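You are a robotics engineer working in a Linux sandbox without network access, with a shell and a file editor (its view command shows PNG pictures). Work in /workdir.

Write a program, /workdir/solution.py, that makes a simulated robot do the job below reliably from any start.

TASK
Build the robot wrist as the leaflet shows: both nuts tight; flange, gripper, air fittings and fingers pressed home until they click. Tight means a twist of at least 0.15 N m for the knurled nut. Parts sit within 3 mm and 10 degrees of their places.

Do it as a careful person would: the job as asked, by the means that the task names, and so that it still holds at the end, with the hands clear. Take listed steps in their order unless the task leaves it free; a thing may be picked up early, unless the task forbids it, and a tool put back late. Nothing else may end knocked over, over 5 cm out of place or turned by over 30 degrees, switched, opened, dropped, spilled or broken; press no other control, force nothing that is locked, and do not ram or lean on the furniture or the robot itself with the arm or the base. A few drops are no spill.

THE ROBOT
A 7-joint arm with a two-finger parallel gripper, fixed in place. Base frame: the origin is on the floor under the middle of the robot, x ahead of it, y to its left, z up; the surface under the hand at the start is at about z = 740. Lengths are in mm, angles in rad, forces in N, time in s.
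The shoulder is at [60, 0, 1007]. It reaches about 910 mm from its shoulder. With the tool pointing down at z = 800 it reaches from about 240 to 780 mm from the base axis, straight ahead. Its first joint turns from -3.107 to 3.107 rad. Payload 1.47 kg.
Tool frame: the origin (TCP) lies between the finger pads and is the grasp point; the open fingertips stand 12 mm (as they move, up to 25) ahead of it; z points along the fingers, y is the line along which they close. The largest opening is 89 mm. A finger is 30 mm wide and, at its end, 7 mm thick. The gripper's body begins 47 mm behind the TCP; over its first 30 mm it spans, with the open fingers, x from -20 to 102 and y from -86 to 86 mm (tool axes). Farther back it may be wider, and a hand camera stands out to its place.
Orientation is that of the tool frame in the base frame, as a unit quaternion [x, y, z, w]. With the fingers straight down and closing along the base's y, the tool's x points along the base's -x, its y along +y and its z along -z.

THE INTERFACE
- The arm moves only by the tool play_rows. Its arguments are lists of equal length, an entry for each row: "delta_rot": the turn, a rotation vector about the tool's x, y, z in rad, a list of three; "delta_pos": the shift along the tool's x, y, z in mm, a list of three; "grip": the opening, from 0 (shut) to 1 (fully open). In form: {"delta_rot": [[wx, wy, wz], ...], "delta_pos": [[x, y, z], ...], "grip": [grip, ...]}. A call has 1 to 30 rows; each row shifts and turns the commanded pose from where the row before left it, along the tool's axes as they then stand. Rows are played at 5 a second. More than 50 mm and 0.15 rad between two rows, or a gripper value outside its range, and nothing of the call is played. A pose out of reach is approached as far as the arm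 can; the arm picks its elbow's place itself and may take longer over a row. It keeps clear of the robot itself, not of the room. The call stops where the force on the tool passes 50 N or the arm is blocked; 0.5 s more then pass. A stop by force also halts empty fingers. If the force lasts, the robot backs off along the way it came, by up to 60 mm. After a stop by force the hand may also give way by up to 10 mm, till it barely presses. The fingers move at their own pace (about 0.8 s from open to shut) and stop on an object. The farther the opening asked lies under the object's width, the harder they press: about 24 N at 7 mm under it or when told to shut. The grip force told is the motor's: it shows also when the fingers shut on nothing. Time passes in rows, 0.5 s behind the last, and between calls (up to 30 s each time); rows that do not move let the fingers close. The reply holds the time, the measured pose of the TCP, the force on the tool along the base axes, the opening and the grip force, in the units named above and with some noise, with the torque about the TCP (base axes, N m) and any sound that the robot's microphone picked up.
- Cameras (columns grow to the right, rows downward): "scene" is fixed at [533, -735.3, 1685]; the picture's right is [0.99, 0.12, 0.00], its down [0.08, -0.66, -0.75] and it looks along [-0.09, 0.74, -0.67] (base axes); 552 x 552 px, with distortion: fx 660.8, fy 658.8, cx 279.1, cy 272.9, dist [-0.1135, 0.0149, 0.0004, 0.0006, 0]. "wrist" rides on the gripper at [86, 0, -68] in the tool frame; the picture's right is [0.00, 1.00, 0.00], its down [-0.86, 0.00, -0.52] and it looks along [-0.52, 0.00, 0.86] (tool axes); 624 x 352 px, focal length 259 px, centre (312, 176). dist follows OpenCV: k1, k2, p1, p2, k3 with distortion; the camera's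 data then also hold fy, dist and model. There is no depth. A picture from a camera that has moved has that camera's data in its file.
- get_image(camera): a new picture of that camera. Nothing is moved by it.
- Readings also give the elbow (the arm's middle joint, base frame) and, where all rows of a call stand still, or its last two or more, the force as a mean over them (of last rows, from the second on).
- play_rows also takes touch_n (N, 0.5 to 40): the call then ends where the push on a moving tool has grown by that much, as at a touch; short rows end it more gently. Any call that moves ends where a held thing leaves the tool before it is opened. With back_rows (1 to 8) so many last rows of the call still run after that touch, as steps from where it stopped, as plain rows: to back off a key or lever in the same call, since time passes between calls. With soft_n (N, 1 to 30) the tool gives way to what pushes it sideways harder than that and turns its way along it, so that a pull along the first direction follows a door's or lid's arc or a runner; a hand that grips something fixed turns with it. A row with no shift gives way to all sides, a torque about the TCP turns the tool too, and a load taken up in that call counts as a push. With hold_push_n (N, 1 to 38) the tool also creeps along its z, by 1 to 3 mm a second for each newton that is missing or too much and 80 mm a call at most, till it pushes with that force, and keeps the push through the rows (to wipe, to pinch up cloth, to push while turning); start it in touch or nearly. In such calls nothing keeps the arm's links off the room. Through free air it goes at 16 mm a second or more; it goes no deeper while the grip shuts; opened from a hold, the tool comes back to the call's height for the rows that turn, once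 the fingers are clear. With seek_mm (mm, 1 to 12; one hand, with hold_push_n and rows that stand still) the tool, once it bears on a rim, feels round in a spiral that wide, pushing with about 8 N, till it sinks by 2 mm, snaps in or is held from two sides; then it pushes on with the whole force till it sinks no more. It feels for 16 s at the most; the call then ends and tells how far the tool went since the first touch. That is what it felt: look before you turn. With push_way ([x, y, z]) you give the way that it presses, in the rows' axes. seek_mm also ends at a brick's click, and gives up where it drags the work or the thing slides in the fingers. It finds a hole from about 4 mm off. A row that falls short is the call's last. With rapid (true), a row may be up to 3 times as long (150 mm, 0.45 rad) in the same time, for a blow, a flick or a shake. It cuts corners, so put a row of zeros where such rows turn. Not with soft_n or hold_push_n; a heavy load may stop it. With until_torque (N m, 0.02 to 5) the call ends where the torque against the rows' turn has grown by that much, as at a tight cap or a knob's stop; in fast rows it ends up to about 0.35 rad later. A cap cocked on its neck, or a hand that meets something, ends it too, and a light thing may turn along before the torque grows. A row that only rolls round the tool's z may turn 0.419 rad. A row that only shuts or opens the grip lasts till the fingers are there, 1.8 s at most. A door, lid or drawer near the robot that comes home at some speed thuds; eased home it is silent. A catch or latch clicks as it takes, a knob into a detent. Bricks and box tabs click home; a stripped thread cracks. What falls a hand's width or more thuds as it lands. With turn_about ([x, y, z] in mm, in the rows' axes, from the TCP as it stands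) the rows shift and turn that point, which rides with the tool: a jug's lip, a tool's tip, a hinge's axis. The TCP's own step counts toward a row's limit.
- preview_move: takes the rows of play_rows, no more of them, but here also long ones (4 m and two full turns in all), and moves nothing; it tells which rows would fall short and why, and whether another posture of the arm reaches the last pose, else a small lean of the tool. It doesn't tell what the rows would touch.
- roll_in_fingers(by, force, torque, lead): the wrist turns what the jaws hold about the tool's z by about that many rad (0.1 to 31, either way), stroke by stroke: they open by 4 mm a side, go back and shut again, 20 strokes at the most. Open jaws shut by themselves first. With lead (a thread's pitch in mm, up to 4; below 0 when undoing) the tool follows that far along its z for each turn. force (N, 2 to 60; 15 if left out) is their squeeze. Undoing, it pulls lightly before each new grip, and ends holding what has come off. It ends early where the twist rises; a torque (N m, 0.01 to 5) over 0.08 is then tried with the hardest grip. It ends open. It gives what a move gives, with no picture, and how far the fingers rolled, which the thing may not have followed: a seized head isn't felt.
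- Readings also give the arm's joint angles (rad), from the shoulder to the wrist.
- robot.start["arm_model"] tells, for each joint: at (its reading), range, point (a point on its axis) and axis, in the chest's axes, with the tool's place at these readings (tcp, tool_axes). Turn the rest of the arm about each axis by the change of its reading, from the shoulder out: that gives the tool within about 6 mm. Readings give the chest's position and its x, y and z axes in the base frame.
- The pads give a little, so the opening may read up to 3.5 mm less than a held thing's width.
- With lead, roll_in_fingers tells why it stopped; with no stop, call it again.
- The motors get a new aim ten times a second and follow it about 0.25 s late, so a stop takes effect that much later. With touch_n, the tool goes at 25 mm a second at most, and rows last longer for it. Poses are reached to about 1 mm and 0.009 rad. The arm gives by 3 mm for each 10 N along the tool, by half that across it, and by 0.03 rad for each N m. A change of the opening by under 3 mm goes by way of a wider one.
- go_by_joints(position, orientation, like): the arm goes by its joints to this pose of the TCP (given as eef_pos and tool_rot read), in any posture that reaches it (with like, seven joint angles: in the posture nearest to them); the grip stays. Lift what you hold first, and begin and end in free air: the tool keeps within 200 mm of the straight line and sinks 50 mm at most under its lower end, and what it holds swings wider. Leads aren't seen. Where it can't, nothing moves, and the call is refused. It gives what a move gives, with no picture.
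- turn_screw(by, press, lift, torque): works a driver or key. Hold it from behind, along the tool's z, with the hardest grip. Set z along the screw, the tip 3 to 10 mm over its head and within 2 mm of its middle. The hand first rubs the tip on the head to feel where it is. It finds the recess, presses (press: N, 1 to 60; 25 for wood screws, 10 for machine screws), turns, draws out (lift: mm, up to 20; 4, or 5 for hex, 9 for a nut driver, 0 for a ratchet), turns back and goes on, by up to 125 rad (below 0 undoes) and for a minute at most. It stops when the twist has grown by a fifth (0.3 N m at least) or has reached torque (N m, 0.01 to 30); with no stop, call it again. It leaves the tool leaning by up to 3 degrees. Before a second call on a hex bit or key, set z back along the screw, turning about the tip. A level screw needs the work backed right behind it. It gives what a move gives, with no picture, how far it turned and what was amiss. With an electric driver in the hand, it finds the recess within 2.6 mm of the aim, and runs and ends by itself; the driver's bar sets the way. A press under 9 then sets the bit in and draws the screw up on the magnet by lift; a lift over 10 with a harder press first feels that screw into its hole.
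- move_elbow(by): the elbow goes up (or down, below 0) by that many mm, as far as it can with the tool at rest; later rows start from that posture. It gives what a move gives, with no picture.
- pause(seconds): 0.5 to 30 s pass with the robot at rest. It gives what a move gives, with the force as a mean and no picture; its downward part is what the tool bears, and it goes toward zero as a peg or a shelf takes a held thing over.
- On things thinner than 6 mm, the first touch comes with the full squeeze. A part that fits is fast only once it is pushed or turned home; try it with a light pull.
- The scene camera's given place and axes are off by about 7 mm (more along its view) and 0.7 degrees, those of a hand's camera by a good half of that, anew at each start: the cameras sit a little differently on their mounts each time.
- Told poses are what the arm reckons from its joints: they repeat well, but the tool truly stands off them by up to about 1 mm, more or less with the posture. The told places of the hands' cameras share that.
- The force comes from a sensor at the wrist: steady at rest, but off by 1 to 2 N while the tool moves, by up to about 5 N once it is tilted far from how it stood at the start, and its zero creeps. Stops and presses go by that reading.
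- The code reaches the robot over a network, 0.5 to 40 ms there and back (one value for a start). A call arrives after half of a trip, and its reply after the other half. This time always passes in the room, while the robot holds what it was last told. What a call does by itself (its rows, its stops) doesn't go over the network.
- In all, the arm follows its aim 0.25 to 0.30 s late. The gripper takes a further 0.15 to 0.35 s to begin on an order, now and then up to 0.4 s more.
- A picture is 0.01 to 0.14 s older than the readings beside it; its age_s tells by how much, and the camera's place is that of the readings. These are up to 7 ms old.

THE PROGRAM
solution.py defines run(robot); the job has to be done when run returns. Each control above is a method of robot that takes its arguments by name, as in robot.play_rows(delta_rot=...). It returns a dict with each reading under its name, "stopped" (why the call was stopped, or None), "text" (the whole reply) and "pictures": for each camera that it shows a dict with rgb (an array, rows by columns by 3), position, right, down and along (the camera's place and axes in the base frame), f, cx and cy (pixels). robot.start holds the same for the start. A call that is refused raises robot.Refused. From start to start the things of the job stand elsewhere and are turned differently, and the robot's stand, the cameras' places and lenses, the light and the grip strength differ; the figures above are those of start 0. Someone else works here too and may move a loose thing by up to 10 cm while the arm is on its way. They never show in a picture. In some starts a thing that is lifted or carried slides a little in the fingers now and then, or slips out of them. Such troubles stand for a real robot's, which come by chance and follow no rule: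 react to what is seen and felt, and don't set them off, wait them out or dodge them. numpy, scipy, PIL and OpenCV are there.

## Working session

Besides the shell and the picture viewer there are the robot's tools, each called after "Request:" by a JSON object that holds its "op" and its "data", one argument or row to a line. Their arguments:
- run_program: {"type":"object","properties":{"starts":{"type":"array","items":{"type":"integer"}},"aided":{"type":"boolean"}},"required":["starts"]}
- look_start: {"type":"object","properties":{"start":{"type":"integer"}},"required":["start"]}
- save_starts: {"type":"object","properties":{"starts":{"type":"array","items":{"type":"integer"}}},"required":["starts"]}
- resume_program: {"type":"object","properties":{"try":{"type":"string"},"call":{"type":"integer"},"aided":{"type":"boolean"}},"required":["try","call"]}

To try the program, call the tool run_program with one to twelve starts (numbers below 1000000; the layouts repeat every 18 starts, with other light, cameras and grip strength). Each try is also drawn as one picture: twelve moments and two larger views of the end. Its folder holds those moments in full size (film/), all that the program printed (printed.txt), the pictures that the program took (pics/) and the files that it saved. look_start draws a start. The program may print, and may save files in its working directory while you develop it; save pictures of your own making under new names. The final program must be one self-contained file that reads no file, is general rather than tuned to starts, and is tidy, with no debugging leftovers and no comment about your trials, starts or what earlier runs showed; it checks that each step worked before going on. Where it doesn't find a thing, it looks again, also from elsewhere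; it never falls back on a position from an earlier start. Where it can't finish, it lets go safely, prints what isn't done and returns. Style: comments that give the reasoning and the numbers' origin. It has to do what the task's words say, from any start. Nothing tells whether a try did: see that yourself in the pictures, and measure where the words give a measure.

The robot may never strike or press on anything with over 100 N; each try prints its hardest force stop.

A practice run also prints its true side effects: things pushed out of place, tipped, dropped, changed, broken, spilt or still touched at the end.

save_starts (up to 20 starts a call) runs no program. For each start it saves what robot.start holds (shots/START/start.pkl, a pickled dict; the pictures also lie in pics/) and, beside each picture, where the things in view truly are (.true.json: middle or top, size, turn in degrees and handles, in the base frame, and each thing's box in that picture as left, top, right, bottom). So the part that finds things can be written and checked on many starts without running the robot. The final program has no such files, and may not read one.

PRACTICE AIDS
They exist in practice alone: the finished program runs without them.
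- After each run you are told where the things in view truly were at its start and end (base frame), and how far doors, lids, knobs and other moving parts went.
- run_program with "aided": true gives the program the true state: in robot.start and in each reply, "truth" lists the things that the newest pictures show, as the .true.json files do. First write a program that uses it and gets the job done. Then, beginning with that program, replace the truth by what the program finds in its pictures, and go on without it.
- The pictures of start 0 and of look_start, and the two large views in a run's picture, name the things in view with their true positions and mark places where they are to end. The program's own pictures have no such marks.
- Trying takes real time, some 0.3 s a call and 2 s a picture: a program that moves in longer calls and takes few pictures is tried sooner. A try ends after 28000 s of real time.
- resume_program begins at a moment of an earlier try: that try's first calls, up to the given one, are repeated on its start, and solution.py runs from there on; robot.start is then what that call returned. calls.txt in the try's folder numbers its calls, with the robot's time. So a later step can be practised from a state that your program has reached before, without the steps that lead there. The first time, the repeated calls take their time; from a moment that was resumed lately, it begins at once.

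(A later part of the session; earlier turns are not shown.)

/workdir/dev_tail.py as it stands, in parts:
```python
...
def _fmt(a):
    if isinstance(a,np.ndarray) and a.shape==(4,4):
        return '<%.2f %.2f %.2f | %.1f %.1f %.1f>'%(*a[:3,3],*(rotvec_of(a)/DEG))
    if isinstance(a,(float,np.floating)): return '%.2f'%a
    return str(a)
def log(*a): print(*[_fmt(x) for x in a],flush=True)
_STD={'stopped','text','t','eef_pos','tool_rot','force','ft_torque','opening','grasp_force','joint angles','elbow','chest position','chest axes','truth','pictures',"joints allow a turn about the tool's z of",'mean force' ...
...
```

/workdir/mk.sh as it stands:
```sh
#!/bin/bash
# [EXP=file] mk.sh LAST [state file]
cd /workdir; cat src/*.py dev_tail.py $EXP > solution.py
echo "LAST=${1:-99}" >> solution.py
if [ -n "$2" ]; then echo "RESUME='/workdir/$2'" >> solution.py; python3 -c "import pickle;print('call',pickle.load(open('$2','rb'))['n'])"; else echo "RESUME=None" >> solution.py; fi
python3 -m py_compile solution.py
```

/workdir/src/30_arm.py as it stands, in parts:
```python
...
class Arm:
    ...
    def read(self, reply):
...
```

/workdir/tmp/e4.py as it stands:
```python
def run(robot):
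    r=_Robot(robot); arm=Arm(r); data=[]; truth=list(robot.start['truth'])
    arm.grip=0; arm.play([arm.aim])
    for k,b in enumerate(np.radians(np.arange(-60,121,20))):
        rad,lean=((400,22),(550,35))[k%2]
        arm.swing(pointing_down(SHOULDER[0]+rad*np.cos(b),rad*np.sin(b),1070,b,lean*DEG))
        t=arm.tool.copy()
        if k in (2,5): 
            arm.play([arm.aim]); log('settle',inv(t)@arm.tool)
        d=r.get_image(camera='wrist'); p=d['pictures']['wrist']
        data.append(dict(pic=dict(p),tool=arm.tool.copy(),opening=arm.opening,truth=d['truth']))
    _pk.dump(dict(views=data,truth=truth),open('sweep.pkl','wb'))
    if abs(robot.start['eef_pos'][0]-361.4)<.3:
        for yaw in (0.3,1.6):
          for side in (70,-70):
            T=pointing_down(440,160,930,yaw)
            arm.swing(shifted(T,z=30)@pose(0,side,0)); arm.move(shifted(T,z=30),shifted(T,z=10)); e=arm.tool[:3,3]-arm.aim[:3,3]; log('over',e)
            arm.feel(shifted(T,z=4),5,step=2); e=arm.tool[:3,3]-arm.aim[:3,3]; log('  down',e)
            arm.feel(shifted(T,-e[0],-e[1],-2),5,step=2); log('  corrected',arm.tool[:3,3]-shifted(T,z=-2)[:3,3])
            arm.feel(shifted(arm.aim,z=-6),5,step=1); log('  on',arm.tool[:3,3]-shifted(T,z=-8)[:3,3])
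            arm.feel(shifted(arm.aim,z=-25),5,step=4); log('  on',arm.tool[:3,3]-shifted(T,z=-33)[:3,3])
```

Request:
{"op": "run_program", "data": {
  "starts": [0,1,2,3,4,5,6,7,8],
  "aided": true
}}

```text
start 0: the program crashed; ended at 21 s after 22 calls; force stops 0; side effects: none; picture: runs/016_start0/film.png
truly, at the start (base frame, mm): wrist frame middle [440.0, 162.0, 796.0], turned 145.0 degrees; stepper motor middle [506.0, 291.0, 765.0], turned 115.0 degrees; driver board middle [326.0, 527.0, 765.0], turned -45.0 degrees; long spacer middle [475.0, 464.0, 759.0], turned -118.0 degrees; short spacer middle [214.0, 483.0, 752.0], turned -89.0 degrees; long spacer middle [181.0, 633.0, 759.0], turned -113.0 degrees; short spacer middle [605.0, 362.0, 752.0], turned -126.0 degrees; motor plate middle [639.0, 109.0, 755.0], turned -44.0 degrees; bearing plate middle [695.0, 167.0, 756.0], turned -44.0 degrees; shaft coupling middle [617.0, 321.0, 752.0], turned -38.0 degrees; output shaft middle [390.0, 629.0, 759.0], turned -24.0 degrees; ball bearing middle [373.0, 486.0, 763.0], turned -45.0 degrees; knurled nut middle [575.0, 23.0, 747.0], turned -81.0 degrees; knurled nut middle [586.0, -85.0, 747.0], turned 57.0 degrees; tool flange middle [583.0, 236.0, 749.0], turned 39.0 degrees; gripper body middle [123.0, 347.0, 755.0], turned 160.0 degrees
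truly, at the end (base frame, mm): wrist frame middle [440.0, 162.0, 796.0], turned 145.0 degrees; stepper motor middle [506.0, 291.0, 765.0], turned 115.0 degrees; driver board middle [326.0, 527.0, 765.0], turned -45.0 degrees; long spacer middle [475.0, 464.0, 759.0], turned -118.0 degrees; short spacer middle [214.0, 483.0, 752.0], turned -89.0 degrees; long spacer middle [181.0, 633.0, 759.0], turned -113.0 degrees; short spacer middle [605.0, 362.0, 752.0], turned -126.0 degrees; motor plate middle [639.0, 109.0, 755.0], turned -44.0 degrees; bearing plate middle [695.0, 167.0, 756.0], turned -44.0 degrees; shaft coupling middle [617.0, 321.0, 752.0], turned -38.0 degrees; output shaft middle [390.0, 629.0, 759.0], turned -24.0 degrees; ball bearing middle [373.0, 486.0, 763.0], turned -45.0 degrees; knurled nut middle [575.0, 23.0, 747.0], turned -81.0 degrees; knurled nut middle [586.0, -85.0, 747.0], turned 57.0 degrees; tool flange middle [583.0, 236.0, 749.0], turned 39.0 degrees; gripper body middle [123.0, 347.0, 755.0], turned 160.0 degrees
settle <-0.06 0.13 -0.02 | 0.0 0.0 0.0>
settle <0.04 0.65 -0.33 | 0.1 0.3 0.1>
Traceback (most recent call last):
  File "solution.py", line 379, in swing
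    stopped = self.call("go_by_joints", position=tool[:3, 3].tolist(),
  File "solution.py", line 326, in call
    stopped = self.read(getattr(self.robot, control)(**arguments))
                        ~~~~~~~~~~~~~~~~~~~~~~~~~~~~^^^^^^^^^^^^^
  File "solution.py", line 917, in f
    s.n+=1; d=getattr(s.r,name)(**k)
              ~~~~~~~~~~~~~~~~~^^^^^
Refused: it found no way there; nothing moved

During handling of the above exception, another exception occurred:

Traceback (most recent call last):
  File "solution.py", line 967, in run
    arm.swing(pointing_down(SHOULDER[0]+rad*np.cos(b),rad*np.sin(b),1070,b,lean*DEG))
    ~~~~~~~~~^^^^^^^^^^^^^^^^^^^^^^^^^^^^^^^^^^^^^^^^^^^^^^^^^^^^^^^^^^^^^^^^^^^^^^^^
  File "solution.py", line 383, in swing
    raise Trouble(f"no way to a pose: {why}")
<run_path>.Trouble: no way to a pose: it found no way there; nothing moved

start 1: the program crashed; ended at 23 s after 22 calls; force stops 0; side effects: none; picture: runs/016_start1/film.png
truly, at the start (base frame, mm): wrist frame middle [479.0, 206.0, 796.0], turned -24.0 degrees; stepper motor middle [158.0, 526.0, 765.0], turned -141.0 degrees; driver board middle [371.0, 465.0, 765.0], turned -47.0 degrees; long spacer middle [332.0, 257.0, 759.0], turned 153.0 degrees; short spacer middle [124.0, 465.0, 752.0], turned -93.0 degrees; long spacer middle [195.0, 333.0, 759.0], turned 177.0 degrees; short spacer middle [247.0, 272.0, 752.0], turned -60.0 degrees; motor plate middle [655.0, 79.0, 755.0], turned -36.0 degrees; bearing plate middle [702.0, 144.0, 756.0], turned -36.0 degrees; shaft coupling middle [301.0, 195.0, 752.0], turned 121.0 degrees; output shaft middle [200.0, 408.0, 759.0], turned 24.0 degrees; ball bearing middle [416.0, 423.0, 763.0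], turned -47.0 degrees; knurled nut middle [736.0, 32.0, 747.0], turned -48.0 degrees; knurled nut middle [490.0, -11.0, 747.0], turned 34.0 degrees; tool flange middle [736.0, -176.0, 749.0], turned 34.0 degrees; gripper body middle [500.0, 567.0, 755.0], turned -109.0 degrees
truly, at the end (base frame, mm): wrist frame middle [479.0, 206.0, 796.0], turned -24.0 degrees; stepper motor middle [158.0, 526.0, 765.0], turned -141.0 degrees; driver board middle [371.0, 465.0, 765.0], turned -47.0 degrees; long spacer middle [332.0, 257.0, 759.0], turned 153.0 degrees; short spacer middle [124.0, 465.0, 752.0], turned -93.0 degrees; long spacer middle [195.0, 333.0, 759.0], turned 177.0 degrees; short spacer middle [247.0, 272.0, 752.0], turned -60.0 degrees; motor plate middle [655.0, 79.0, 755.0], turned -36.0 degrees; bearing plate middle [702.0, 144.0, 756.0], turned -36.0 degrees; shaft coupling middle [301.0, 195.0, 752.0], turned 121.0 degrees; output shaft middle [200.0, 408.0, 759.0], turned 24.0 degrees; ball bearing middle [416.0, 423.0, 763.0], turned -47.0 degrees; knurled nut middle [736.0, 32.0, 747.0], turned -48.0 degrees; tool flange middle [736.0, -176.0, 749.0], turned 34.0 degrees; gripper body middle [500.0, 567.0, 755.0], turned -109.0 degrees; gripper finger middle [352.0, 322.0, 761.0], turned 175.0 degrees
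settle <0.01 -1.26 -0.10 | 0.0 0.0 0.0>
settle <0.61 0.54 -0.30 | -0.1 0.1 0.1>
Traceback (most recent call last):
  File "solution.py", line 379, in swing
    stopped = self.call("go_by_joints", position=tool[:3, 3].tolist(),
  File "solution.py", line 326, in call
    stopped = self.read(getattr(self.robot, control)(**arguments))
                        ~~~~~~~~~~~~~~~~~~~~~~~~~~~~^^^^^^^^^^^^^
  File "solution.py", line 917, in f
    s.n+=1; d=getattr(s.r,name)(**k)
              ~~~~~~~~~~~~~~~~~^^^^^
Refused: it found no way there; nothing moved

During handling of the above exception, another exception occurred:

Traceback (most recent call last):
  File "solution.py", line 967, in run
    arm.swing(pointing_down(SHOULDER[0]+rad*np.cos(b),rad*np.sin(b),1070,b,lean*DEG))
    ~~~~~~~~~^^^^^^^^^^^^^^^^^^^^^^^^^^^^^^^^^^^^^^^^^^^^^^^^^^^^^^^^^^^^^^^^^^^^^^^^
  File "solution.py", line 383, in swing
    raise Trouble(f"no way to a pose: {why}")
<run_path>.Trouble: no way to a pose: it found no way there; nothing moved

start 2: the program crashed; ended at 18 s after 22 calls; force stops 0; side effects: none; picture: runs/016_start2/film.png
truly, at the start (base frame, mm): wrist frame middle [506.0, 338.0, 796.0], turned 39.0 degrees; stepper motor middle [240.0, 227.0, 766.0], turned 163.0 degrees; driver board middle [407.0, 514.0, 765.0], turned -56.0 degrees; long spacer middle [156.0, 323.0, 759.0], turned -30.0 degrees; short spacer middle [292.0, 388.0, 752.0], turned -84.0 degrees; long spacer middle [189.0, 288.0, 759.0], turned -163.0 degrees; short spacer middle [244.0, 447.0, 752.0], turned 56.0 degrees; motor plate middle [637.0, 59.0, 755.0], turned -46.0 degrees; bearing plate middle [694.0, 115.0, 756.0], turned -46.0 degrees; shaft coupling middle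 [405.0, 265.0, 752.0], turned 156.0 degrees; output shaft middle [108.0, 424.0, 759.0], turned 151.0 degrees; ball bearing middle [445.0, 464.0, 763.0], turned -56.0 degrees; knurled nut middle [513.0, 168.0, 747.0], turned 18.0 degrees; knurled nut middle [828.0, 148.0, 747.0], turned -160.0 degrees; tool flange middle [402.0, 181.0, 749.0], turned -126.0 degrees; gripper body middle [161.0, 465.0, 755.0], turned 130.0 degrees
truly, at the end (base frame, mm): wrist frame middle [506.0, 338.0, 796.0], turned 39.0 degrees; stepper motor middle [240.0, 227.0, 766.0], turned 163.0 degrees; driver board middle [407.0, 514.0, 765.0], turned -56.0 degrees; long spacer middle [156.0, 323.0, 759.0], turned -30.0 degrees; short spacer middle [292.0, 388.0, 752.0], turned -84.0 degrees; long spacer middle [189.0, 288.0, 759.0], turned -163.0 degrees; short spacer middle [244.0, 447.0, 752.0], turned 56.0 degrees; motor plate middle [637.0, 59.0, 755.0], turned -46.0 degrees; bearing plate middle [694.0, 115.0, 756.0], turned -46.0 degrees; shaft coupling middle [405.0, 265.0, 752.0], turned 156.0 degrees; output shaft middle [108.0, 424.0, 759.0], turned 151.0 degrees; ball bearing middle [445.0, 464.0, 763.0], turned -56.0 degrees; knurled nut middle [513.0, 168.0, 747.0], turned 18.0 degrees; knurled nut middle [828.0, 148.0, 747.0], turned -160.0 degrees; tool flange middle [402.0, 181.0, 749.0], turned -126.0 degrees; gripper body middle [161.0, 465.0, 755.0], turned 130.0 degrees
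settle <-0.13 0.13 0.16 | 0.2 -0.4 0.0>
settle <1.21 0.78 -0.38 | 0.1 0.3 0.0>
Traceback (most recent call last):
  File "solution.py", line 379, in swing
    stopped = self.call("go_by_joints", position=tool[:3, 3].tolist(),
  File "solution.py", line 326, in call
    stopped = self.read(getattr(self.robot, control)(**arguments))
                        ~~~~~~~~~~~~~~~~~~~~~~~~~~~~^^^^^^^^^^^^^
  File "solution.py", line 917, in f
    s.n+=1; d=getattr(s.r,name)(**k)
              ~~~~~~~~~~~~~~~~~^^^^^
Refused: it found no way there; nothing moved

During handling of the above exception, another exception occurred:

Traceback (most recent call last):
  File "solution.py", line 967, in run
    arm.swing(pointing_down(SHOULDER[0]+rad*np.cos(b),rad*np.sin(b),1070,b,lean*DEG))
    ~~~~~~~~~^^^^^^^^^^^^^^^^^^^^^^^^^^^^^^^^^^^^^^^^^^^^^^^^^^^^^^^^^^^^^^^^^^^^^^^^
  File "solution.py", line 383, in swing
    raise Trouble(f"no way to a pose: {why}")
<run_path>.Trouble: no way to a pose: it found no way there; nothing moved

start 3: the program crashed; ended at 19 s after 22 calls; force stops 0; side effects: none; picture: runs/016_start3/film.png
truly, at the start (base frame, mm): wrist frame middle [655.0, 222.0, 796.0], turned -122.0 degrees; stepper motor middle [193.0, 472.0, 765.0], turned -112.0 degrees; driver board middle [473.0, 432.0, 765.0], turned -55.0 degrees; long spacer middle [548.0, 618.0, 759.0], turned 5.0 degrees; short spacer middle [445.0, 184.0, 752.0], turned -153.0 degrees; long spacer middle [293.0, 359.0, 759.0], turned -121.0 degrees; short spacer middle [318.0, 517.0, 752.0], turned 60.0 degrees; motor plate middle [737.0, 59.0, 755.0], turned -65.0 degrees; bearing plate middle [810.0, 93.0, 756.0], turned -65.0 degrees; shaft coupling middle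 [418.0, 211.0, 752.0], turned -146.0 degrees; output shaft middle [616.0, 417.0, 759.0], turned 108.0 degrees; ball bearing middle [512.0, 383.0, 763.0], turned -55.0 degrees; knurled nut middle [839.0, -43.0, 747.0], turned 161.0 degrees; knurled nut middle [732.0, -48.0, 747.0], turned -161.0 degrees; tool flange middle [627.0, -37.0, 749.0], turned 18.0 degrees; gripper body middle [448.0, 254.0, 755.0], turned -42.0 degrees
truly, at the end (base frame, mm): wrist frame middle [655.0, 222.0, 796.0], turned -122.0 degrees; stepper motor middle [193.0, 472.0, 765.0], turned -112.0 degrees; driver board middle [473.0, 432.0, 765.0], turned -55.0 degrees; long spacer middle [548.0, 618.0, 759.0], turned 5.0 degrees; short spacer middle [445.0, 184.0, 752.0], turned -153.0 degrees; long spacer middle [293.0, 359.0, 759.0], turned -121.0 degrees; short spacer middle [318.0, 517.0, 752.0], turned 60.0 degrees; motor plate middle [737.0, 59.0, 755.0], turned -65.0 degrees; bearing plate middle [810.0, 93.0, 756.0], turned -65.0 degrees; shaft coupling middle [418.0, 211.0, 752.0], turned -146.0 degrees; output shaft middle [616.0, 417.0, 759.0], turned 108.0 degrees; ball bearing middle [512.0, 383.0, 763.0], turned -55.0 degrees; knurled nut middle [839.0, -43.0, 747.0], turned 161.0 degrees; knurled nut middle [732.0, -48.0, 747.0], turned -161.0 degrees; tool flange middle [627.0, -37.0, 749.0], turned 18.0 degrees; gripper body middle [448.0, 254.0, 755.0], turned -42.0 degrees
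settle <-0.06 0.13 -0.02 | 0.0 0.0 0.0>
settle <0.09 -0.27 -0.42 | 0.1 0.2 0.2>
Traceback (most recent call last):
  File "solution.py", line 379, in swing
    stopped = self.call("go_by_joints", position=tool[:3, 3].tolist(),
  File "solution.py", line 326, in call
    stopped = self.read(getattr(self.robot, control)(**arguments))
                        ~~~~~~~~~~~~~~~~~~~~~~~~~~~~^^^^^^^^^^^^^
  File "solution.py", line 917, in f
    s.n+=1; d=getattr(s.r,name)(**k)
              ~~~~~~~~~~~~~~~~~^^^^^
Refused: it found no way there; nothing moved

During handling of the above exception, another exception occurred:

Traceback (most recent call last):
  File "solution.py", line 967, in run
    arm.swing(pointing_down(SHOULDER[0]+rad*np.cos(b),rad*np.sin(b),1070,b,lean*DEG))
    ~~~~~~~~~^^^^^^^^^^^^^^^^^^^^^^^^^^^^^^^^^^^^^^^^^^^^^^^^^^^^^^^^^^^^^^^^^^^^^^^^
  File "solution.py", line 383, in swing
    raise Trouble(f"no way to a pose: {why}")
<run_path>.Trouble: no way to a pose: it found no way there; nothing moved

start 4: the program crashed; ended at 20 s after 22 calls; force stops 0; side effects: none; picture: runs/016_start4/film.png
truly, at the start (base frame, mm): wrist frame middle [472.0, 436.0, 796.0], turned -29.0 degrees; stepper motor middle [157.0, 575.0, 765.0], turned 114.0 degrees; driver board middle [315.0, 622.0, 765.0], turned -39.0 degrees; long spacer middle [263.0, 313.0, 759.0], turned 168.0 degrees; short spacer middle [366.0, 278.0, 752.0], turned -83.0 degrees; long spacer middle [418.0, 628.0, 759.0], turned 113.0 degrees; short spacer middle [189.0, 701.0, 752.0], turned 154.0 degrees; motor plate middle [565.0, 224.0, 755.0], turned -50.0 degrees; bearing plate middle [627.0, 274.0, 756.0], turned -50.0 degrees; shaft coupling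 middle [478.0, 168.0, 752.0], turned -135.0 degrees; output shaft middle [84.0, 753.0, 759.0], turned 151.0 degrees; ball bearing middle [365.0, 586.0, 763.0], turned -39.0 degrees; knurled nut middle [433.0, 287.0, 747.0], turned 165.0 degrees; knurled nut middle [696.0, 63.0, 747.0], turned -82.0 degrees; tool flange middle [550.0, 112.0, 749.0], turned 85.0 degrees; gripper body middle [297.0, 377.0, 755.0], turned -124.0 degrees
truly, at the end (base frame, mm): wrist frame middle [472.0, 436.0, 796.0], turned -29.0 degrees; stepper motor middle [157.0, 575.0, 765.0], turned 114.0 degrees; driver board middle [315.0, 622.0, 765.0], turned -39.0 degrees; long spacer middle [263.0, 313.0, 759.0], turned 168.0 degrees; short spacer middle [366.0, 278.0, 752.0], turned -83.0 degrees; long spacer middle [418.0, 628.0, 759.0], turned 113.0 degrees; short spacer middle [189.0, 701.0, 752.0], turned 154.0 degrees; motor plate middle [565.0, 224.0, 755.0], turned -50.0 degrees; bearing plate middle [627.0, 274.0, 756.0], turned -50.0 degrees; shaft coupling middle [478.0, 168.0, 752.0], turned -135.0 degrees; output shaft middle [84.0, 753.0, 759.0], turned 151.0 degrees; ball bearing middle [365.0, 586.0, 763.0], turned -39.0 degrees; knurled nut middle [433.0, 287.0, 747.0], turned 165.0 degrees; knurled nut middle [696.0, 63.0, 747.0], turned -82.0 degrees; tool flange middle [550.0, 112.0, 749.0], turned 85.0 degrees; gripper body middle [297.0, 377.0, 755.0], turned -124.0 degrees
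settle <-0.41 0.57 0.70 | 0.3 -0.2 0.0>
settle <0.25 -1.31 0.18 | 0.0 0.0 0.0>
Traceback (most recent call last):
  File "solution.py", line 379, in swing
    stopped = self.call("go_by_joints", position=tool[:3, 3].tolist(),
  File "solution.py", line 326, in call
    stopped = self.read(getattr(self.robot, control)(**arguments))
                        ~~~~~~~~~~~~~~~~~~~~~~~~~~~~^^^^^^^^^^^^^
  File "solution.py", line 917, in f
    s.n+=1; d=getattr(s.r,name)(**k)
              ~~~~~~~~~~~~~~~~~^^^^^
Refused: it found no way there; nothing moved

During handling of the above exception, another exception occurred:

Traceback (most recent call last):
  File "solution.py", line 967, in run
    arm.swing(pointing_down(SHOULDER[0]+rad*np.cos(b),rad*np.sin(b),1070,b,lean*DEG))
    ~~~~~~~~~^^^^^^^^^^^^^^^^^^^^^^^^^^^^^^^^^^^^^^^^^^^^^^^^^^^^^^^^^^^^^^^^^^^^^^^^
  File "solution.py", line 383, in swing
    raise Trouble(f"no way to a pose: {why}")
<run_path>.Trouble: no way to a pose: it found no way there; nothing moved

start 5: the program crashed; ended at 22 s after 22 calls; force stops 0; side effects: none; picture: runs/016_start5/film.png
truly, at the start (base frame, mm): wrist frame middle [360.0, 236.0, 796.0], turned 0.0 degrees; stepper motor middle [186.0, 302.0, 765.0], turned 149.0 degrees; driver board middle [315.0, 535.0, 765.0], turned -46.0 degrees; long spacer middle [194.0, 400.0, 759.0], turned 146.0 degrees; short spacer middle [220.0, 653.0, 752.0], turned 17.0 degrees; long spacer middle [175.0, 484.0, 759.0], turned 31.0 degrees; short spacer middle [270.0, 339.0, 752.0], turned -74.0 degrees; motor plate middle [657.0, 141.0, 755.0], turned -45.0 degrees; bearing plate middle [714.0, 197.0, 756.0], turned -45.0 degrees; shaft coupling middle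 [498.0, 412.0, 752.0], turned -142.0 degrees; output shaft middle [409.0, 612.0, 759.0], turned 120.0 degrees; ball bearing middle [361.0, 493.0, 763.0], turned -46.0 degrees; knurled nut middle [771.0, 75.0, 747.0], turned -125.0 degrees; knurled nut middle [510.0, 37.0, 747.0], turned 60.0 degrees; tool flange middle [439.0, 118.0, 749.0], turned -43.0 degrees; gripper body middle [88.0, 423.0, 755.0], turned 126.0 degrees
truly, at the end (base frame, mm): wrist frame middle [360.0, 236.0, 796.0], turned 0.0 degrees; stepper motor middle [186.0, 302.0, 765.0], turned 149.0 degrees; driver board middle [315.0, 535.0, 765.0], turned -46.0 degrees; long spacer middle [194.0, 400.0, 759.0], turned 146.0 degrees; short spacer middle [220.0, 653.0, 752.0], turned 17.0 degrees; long spacer middle [175.0, 484.0, 759.0], turned 31.0 degrees; short spacer middle [270.0, 339.0, 752.0], turned -74.0 degrees; motor plate middle [657.0, 141.0, 755.0], turned -45.0 degrees; bearing plate middle [714.0, 197.0, 756.0], turned -45.0 degrees; shaft coupling middle [498.0, 412.0, 752.0], turned -142.0 degrees; output shaft middle [409.0, 612.0, 759.0], turned 120.0 degrees; ball bearing middle [361.0, 493.0, 763.0], turned -46.0 degrees; knurled nut middle [771.0, 75.0, 747.0], turned -125.0 degrees; knurled nut middle [510.0, 37.0, 747.0], turned 60.0 degrees; tool flange middle [439.0, 118.0, 749.0], turned -43.0 degrees; gripper body middle [88.0, 423.0, 755.0], turned 126.0 degrees
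settle <-0.03 -0.09 -0.01 | 0.0 0.0 0.0>
settle <0.06 -0.00 -0.08 | -0.1 -0.0 -0.0>
Traceback (most recent call last):
  File "solution.py", line 379, in swing
    stopped = self.call("go_by_joints", position=tool[:3, 3].tolist(),
  File "solution.py", line 326, in call
    stopped = self.read(getattr(self.robot, control)(**arguments))
                        ~~~~~~~~~~~~~~~~~~~~~~~~~~~~^^^^^^^^^^^^^
  File "solution.py", line 917, in f
    s.n+=1; d=getattr(s.r,name)(**k)
              ~~~~~~~~~~~~~~~~~^^^^^
Refused: it found no way there; nothing moved

During handling of the above exception, another exception occurred:

Traceback (most recent call last):
  File "solution.py", line 967, in run
    arm.swing(pointing_down(SHOULDER[0]+rad*np.cos(b),rad*np.sin(b),1070,b,lean*DEG))
    ~~~~~~~~~^^^^^^^^^^^^^^^^^^^^^^^^^^^^^^^^^^^^^^^^^^^^^^^^^^^^^^^^^^^^^^^^^^^^^^^^
  File "solution.py", line 383, in swing
    raise Trouble(f"no way to a pose: {why}")
<run_path>.Trouble: no way to a pose: it found no way there; nothing moved

start 6: the program crashed; ended at 19 s after 22 calls; force stops 0; side effects: none; picture: runs/016_start6/film.png
truly, at the start (base frame, mm): wrist frame middle [521.0, 388.0, 796.0], turned -44.0 degrees; stepper motor middle [415.0, 505.0, 765.0], turned 89.0 degrees; driver board middle [288.0, 677.0, 765.0], turned -43.0 degrees; long spacer middle [322.0, 275.0, 759.0], turned -54.0 degrees; short spacer middle [408.0, 626.0, 752.0], turned 40.0 degrees; long spacer middle [341.0, 447.0, 759.0], turned 139.0 degrees; short spacer middle [250.0, 410.0, 752.0], turned -146.0 degrees; motor plate middle [616.0, 212.0, 755.0], turned -32.0 degrees; bearing plate middle [659.0, 280.0, 756.0], turned -32.0 degrees; shaft coupling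 middle [351.0, 564.0, 752.0], turned 125.0 degrees; output shaft middle [543.0, 521.0, 759.0], turned 144.0 degrees; ball bearing middle [336.0, 637.0, 763.0], turned -43.0 degrees; knurled nut middle [449.0, 289.0, 747.0], turned -33.0 degrees; knurled nut middle [697.0, 152.0, 747.0], turned -71.0 degrees; tool flange middle [384.0, 263.0, 749.0], turned 130.0 degrees; gripper body middle [180.0, 533.0, 755.0], turned -128.0 degrees
truly, at the end (base frame, mm): wrist frame middle [521.0, 388.0, 796.0], turned -44.0 degrees; stepper motor middle [415.0, 505.0, 765.0], turned 89.0 degrees; driver board middle [288.0, 677.0, 765.0], turned -43.0 degrees; long spacer middle [322.0, 275.0, 759.0], turned -54.0 degrees; short spacer middle [408.0, 626.0, 752.0], turned 40.0 degrees; long spacer middle [341.0, 447.0, 759.0], turned 139.0 degrees; short spacer middle [250.0, 410.0, 752.0], turned -146.0 degrees; motor plate middle [616.0, 212.0, 755.0], turned -32.0 degrees; bearing plate middle [659.0, 280.0, 756.0], turned -32.0 degrees; shaft coupling middle [351.0, 564.0, 752.0], turned 125.0 degrees; output shaft middle [543.0, 521.0, 759.0], turned 144.0 degrees; ball bearing middle [336.0, 637.0, 763.0], turned -43.0 degrees; knurled nut middle [449.0, 289.0, 747.0], turned -33.0 degrees; knurled nut middle [697.0, 152.0, 747.0], turned -71.0 degrees; tool flange middle [384.0, 263.0, 749.0], turned 130.0 degrees; gripper body middle [180.0, 533.0, 755.0], turned -128.0 degrees
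settle <-0.24 0.03 0.34 | 0.0 0.0 0.0>
settle <-0.11 0.87 -0.20 | 0.0 -0.1 0.0>
Traceback (most recent call last):
  File "solution.py", line 379, in swing
    stopped = self.call("go_by_joints", position=tool[:3, 3].tolist(),
  File "solution.py", line 326, in call
    stopped = self.read(getattr(self.robot, control)(**arguments))
                        ~~~~~~~~~~~~~~~~~~~~~~~~~~~~^^^^^^^^^^^^^
  File "solution.py", line 917, in f
    s.n+=1; d=getattr(s.r,name)(**k)
              ~~~~~~~~~~~~~~~~~^^^^^
Refused: it found no way there; nothing moved

During handling of the above exception, another exception occurred:

Traceback (most recent call last):
  File "solution.py", line 967, in run
    arm.swing(pointing_down(SHOULDER[0]+rad*np.cos(b),rad*np.sin(b),1070,b,lean*DEG))
    ~~~~~~~~~^^^^^^^^^^^^^^^^^^^^^^^^^^^^^^^^^^^^^^^^^^^^^^^^^^^^^^^^^^^^^^^^^^^^^^^^
  File "solution.py", line 383, in swing
    raise Trouble(f"no way to a pose: {why}")
<run_path>.Trouble: no way to a pose: it found no way there; nothing moved

start 7: the program crashed; ended at 20 s after 22 calls; force stops 0; side effects: none; picture: runs/016_start7/film.png
truly, at the start (base frame, mm): wrist frame middle [531.0, 464.0, 796.0], turned -55.0 degrees; stepper motor middle [327.0, 317.0, 765.0], turned 43.0 degrees; driver board middle [338.0, 654.0, 765.0], turned -48.0 degrees; long spacer middle [175.0, 638.0, 759.0], turned 157.0 degrees; short spacer middle [197.0, 488.0, 752.0], turned 66.0 degrees; long spacer middle [274.0, 448.0, 759.0], turned -105.0 degrees; short spacer middle [175.0, 771.0, 752.0], turned 176.0 degrees; motor plate middle [547.0, 257.0, 755.0], turned -53.0 degrees; bearing plate middle [611.0, 306.0, 756.0], turned -53.0 degrees; shaft coupling middle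 [306.0, 399.0, 752.0], turned 48.0 degrees; output shaft middle [259.0, 513.0, 759.0], turned -132.0 degrees; ball bearing middle [382.0, 610.0, 763.0], turned -48.0 degrees; knurled nut middle [413.0, 279.0, 747.0], turned 137.0 degrees; knurled nut middle [581.0, 162.0, 747.0], turned 55.0 degrees; tool flange middle [493.0, 182.0, 749.0], turned 85.0 degrees; gripper body middle [127.0, 566.0, 755.0], turned -27.0 degrees
truly, at the end (base frame, mm): wrist frame middle [531.0, 464.0, 796.0], turned -55.0 degrees; stepper motor middle [327.0, 317.0, 765.0], turned 43.0 degrees; driver board middle [338.0, 654.0, 765.0], turned -48.0 degrees; long spacer middle [175.0, 638.0, 759.0], turned 157.0 degrees; short spacer middle [197.0, 488.0, 752.0], turned 66.0 degrees; long spacer middle [274.0, 448.0, 759.0], turned -105.0 degrees; short spacer middle [175.0, 771.0, 752.0], turned 176.0 degrees; motor plate middle [547.0, 257.0, 755.0], turned -53.0 degrees; bearing plate middle [611.0, 306.0, 756.0], turned -53.0 degrees; shaft coupling middle [306.0, 399.0, 752.0], turned 48.0 degrees; output shaft middle [259.0, 513.0, 759.0], turned -132.0 degrees; ball bearing middle [382.0, 610.0, 763.0], turned -48.0 degrees; knurled nut middle [413.0, 279.0, 747.0], turned 137.0 degrees; knurled nut middle [581.0, 162.0, 747.0], turned 55.0 degrees; tool flange middle [493.0, 182.0, 749.0], turned 85.0 degrees; gripper body middle [127.0, 566.0, 755.0], turned -27.0 degrees
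settle <0.43 0.68 0.17 | -0.0 -0.0 0.1>
settle <0.39 -0.14 -0.58 | 0.2 0.3 0.0>
Traceback (most recent call last):
  File "solution.py", line 379, in swing
    stopped = self.call("go_by_joints", position=tool[:3, 3].tolist(),
  File "solution.py", line 326, in call
    stopped = self.read(getattr(self.robot, control)(**arguments))
                        ~~~~~~~~~~~~~~~~~~~~~~~~~~~~^^^^^^^^^^^^^
  File "solution.py", line 917, in f
    s.n+=1; d=getattr(s.r,name)(**k)
              ~~~~~~~~~~~~~~~~~^^^^^
Refused: it found no way there; nothing moved

During handling of the above exception, another exception occurred:

Traceback (most recent call last):
  File "solution.py", line 967, in run
    arm.swing(pointing_down(SHOULDER[0]+rad*np.cos(b),rad*np.sin(b),1070,b,lean*DEG))
    ~~~~~~~~~^^^^^^^^^^^^^^^^^^^^^^^^^^^^^^^^^^^^^^^^^^^^^^^^^^^^^^^^^^^^^^^^^^^^^^^^
  File "solution.py", line 383, in swing
    raise Trouble(f"no way to a pose: {why}")
<run_path>.Trouble: no way to a pose: it found no way there; nothing moved

start 8: the program crashed; ended at 19 s after 22 calls; force stops 0; side effects: none; picture: runs/016_start8/film.png
truly, at the start (base frame, mm): wrist frame middle [524.0, 314.0, 796.0], turned 36.0 degrees; stepper motor middle [254.0, 318.0, 765.0], turned 139.0 degrees; driver board middle [471.0, 550.0, 765.0], turned -57.0 degrees; long spacer middle [492.0, 176.0, 759.0], turned -14.0 degrees; short spacer middle [320.0, 331.0, 752.0], turned 72.0 degrees; long spacer middle [313.0, 525.0, 759.0], turned 104.0 degrees; short spacer middle [598.0, 457.0, 752.0], turned -173.0 degrees; motor plate middle [698.0, 178.0, 755.0], turned -66.0 degrees; bearing plate middle [771.0, 210.0, 756.0], turned -66.0 degrees; shaft coupling middle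 [666.0, 55.0, 752.0], turned -93.0 degrees; output shaft middle [368.0, 204.0, 759.0], turned 6.0 degrees; ball bearing middle [508.0, 500.0, 763.0], turned -57.0 degrees; knurled nut middle [527.0, 141.0, 747.0], turned 126.0 degrees; knurled nut middle [497.0, 95.0, 747.0], turned 17.0 degrees; tool flange middle [382.0, 270.0, 749.0], turned -23.0 degrees; gripper body middle [192.0, 385.0, 755.0], turned 100.0 degrees
truly, at the end (base frame, mm): wrist frame middle [524.0, 314.0, 796.0], turned 36.0 degrees; stepper motor middle [254.0, 318.0, 765.0], turned 139.0 degrees; driver board middle [471.0, 550.0, 765.0], turned -57.0 degrees; long spacer middle [492.0, 176.0, 759.0], turned -14.0 degrees; short spacer middle [320.0, 331.0, 752.0], turned 72.0 degrees; long spacer middle [313.0, 525.0, 759.0], turned 104.0 degrees; short spacer middle [598.0, 457.0, 752.0], turned -173.0 degrees; motor plate middle [698.0, 178.0, 755.0], turned -66.0 degrees; bearing plate middle [771.0, 210.0, 756.0], turned -66.0 degrees; output shaft middle [368.0, 204.0, 759.0], turned 6.0 degrees; ball bearing middle [508.0, 500.0, 763.0], turned -57.0 degrees; knurled nut middle [527.0, 141.0, 747.0], turned 126.0 degrees; tool flange middle [382.0, 270.0, 749.0], turned -23.0 degrees; gripper body middle [192.0, 385.0, 755.0], turned 100.0 degrees; gripper finger middle [277.0, 492.0, 761.0], turned 21.0 degrees; air fitting middle [89.0, 620.0, 750.0], turned -121.0 degrees
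settle <-0.09 0.03 -0.04 | 0.0 0.0 0.0>
settle <0.14 0.44 -0.63 | -0.4 0.5 -0.2>
Traceback (most recent call last):
  File "solution.py", line 379, in swing
    stopped = self.call("go_by_joints", position=tool[:3, 3].tolist(),
  File "solution.py", line 326, in call
    stopped = self.read(getattr(self.robot, control)(**arguments))
                        ~~~~~~~~~~~~~~~~~~~~~~~~~~~~^^^^^^^^^^^^^
  File "solution.py", line 917, in f
    s.n+=1; d=getattr(s.r,name)(**k)
              ~~~~~~~~~~~~~~~~~^^^^^
Refused: it found no way there; nothing moved

During handling of the above exception, another exception occurred:

Traceback (most recent call last):
  File "solution.py", line 967, in run
    arm.swing(pointing_down(SHOULDER[0]+rad*np.cos(b),rad*np.sin(b),1070,b,lean*DEG))
    ~~~~~~~~~^^^^^^^^^^^^^^^^^^^^^^^^^^^^^^^^^^^^^^^^^^^^^^^^^^^^^^^^^^^^^^^^^^^^^^^^
  File "solution.py", line 383, in swing
    raise Trouble(f"no way to a pose: {why}")
<run_path>.Trouble: no way to a pose: it found no way there; nothing moved
```

```bash
cd /workdir; ls -la --time-style=full-iso runs/*/sweep.pkl
```

```text
ls: cannot access 'runs/*/sweep.pkl': No such file or directory
```

```bash
cd /workdir && sed -i 's/np.arange(-60,121,20)/np.arange(-60,101,20)/; /if k in (2,5)/,+1d' tmp/e4.py && python3 - <<'EOF'
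s=open('dev_tail.py').read()
s=s.replace("def log(*a): print(*[_fmt(x) for x in a],flush=True)","def log(*a): print(*[_fmt(x) for x in a],file=open('log.txt','a'))")
open('dev_tail.py','w').write(s)
EOF
EXP=tmp/e4.py ./mk.sh 18
```

```text
(no output)
```

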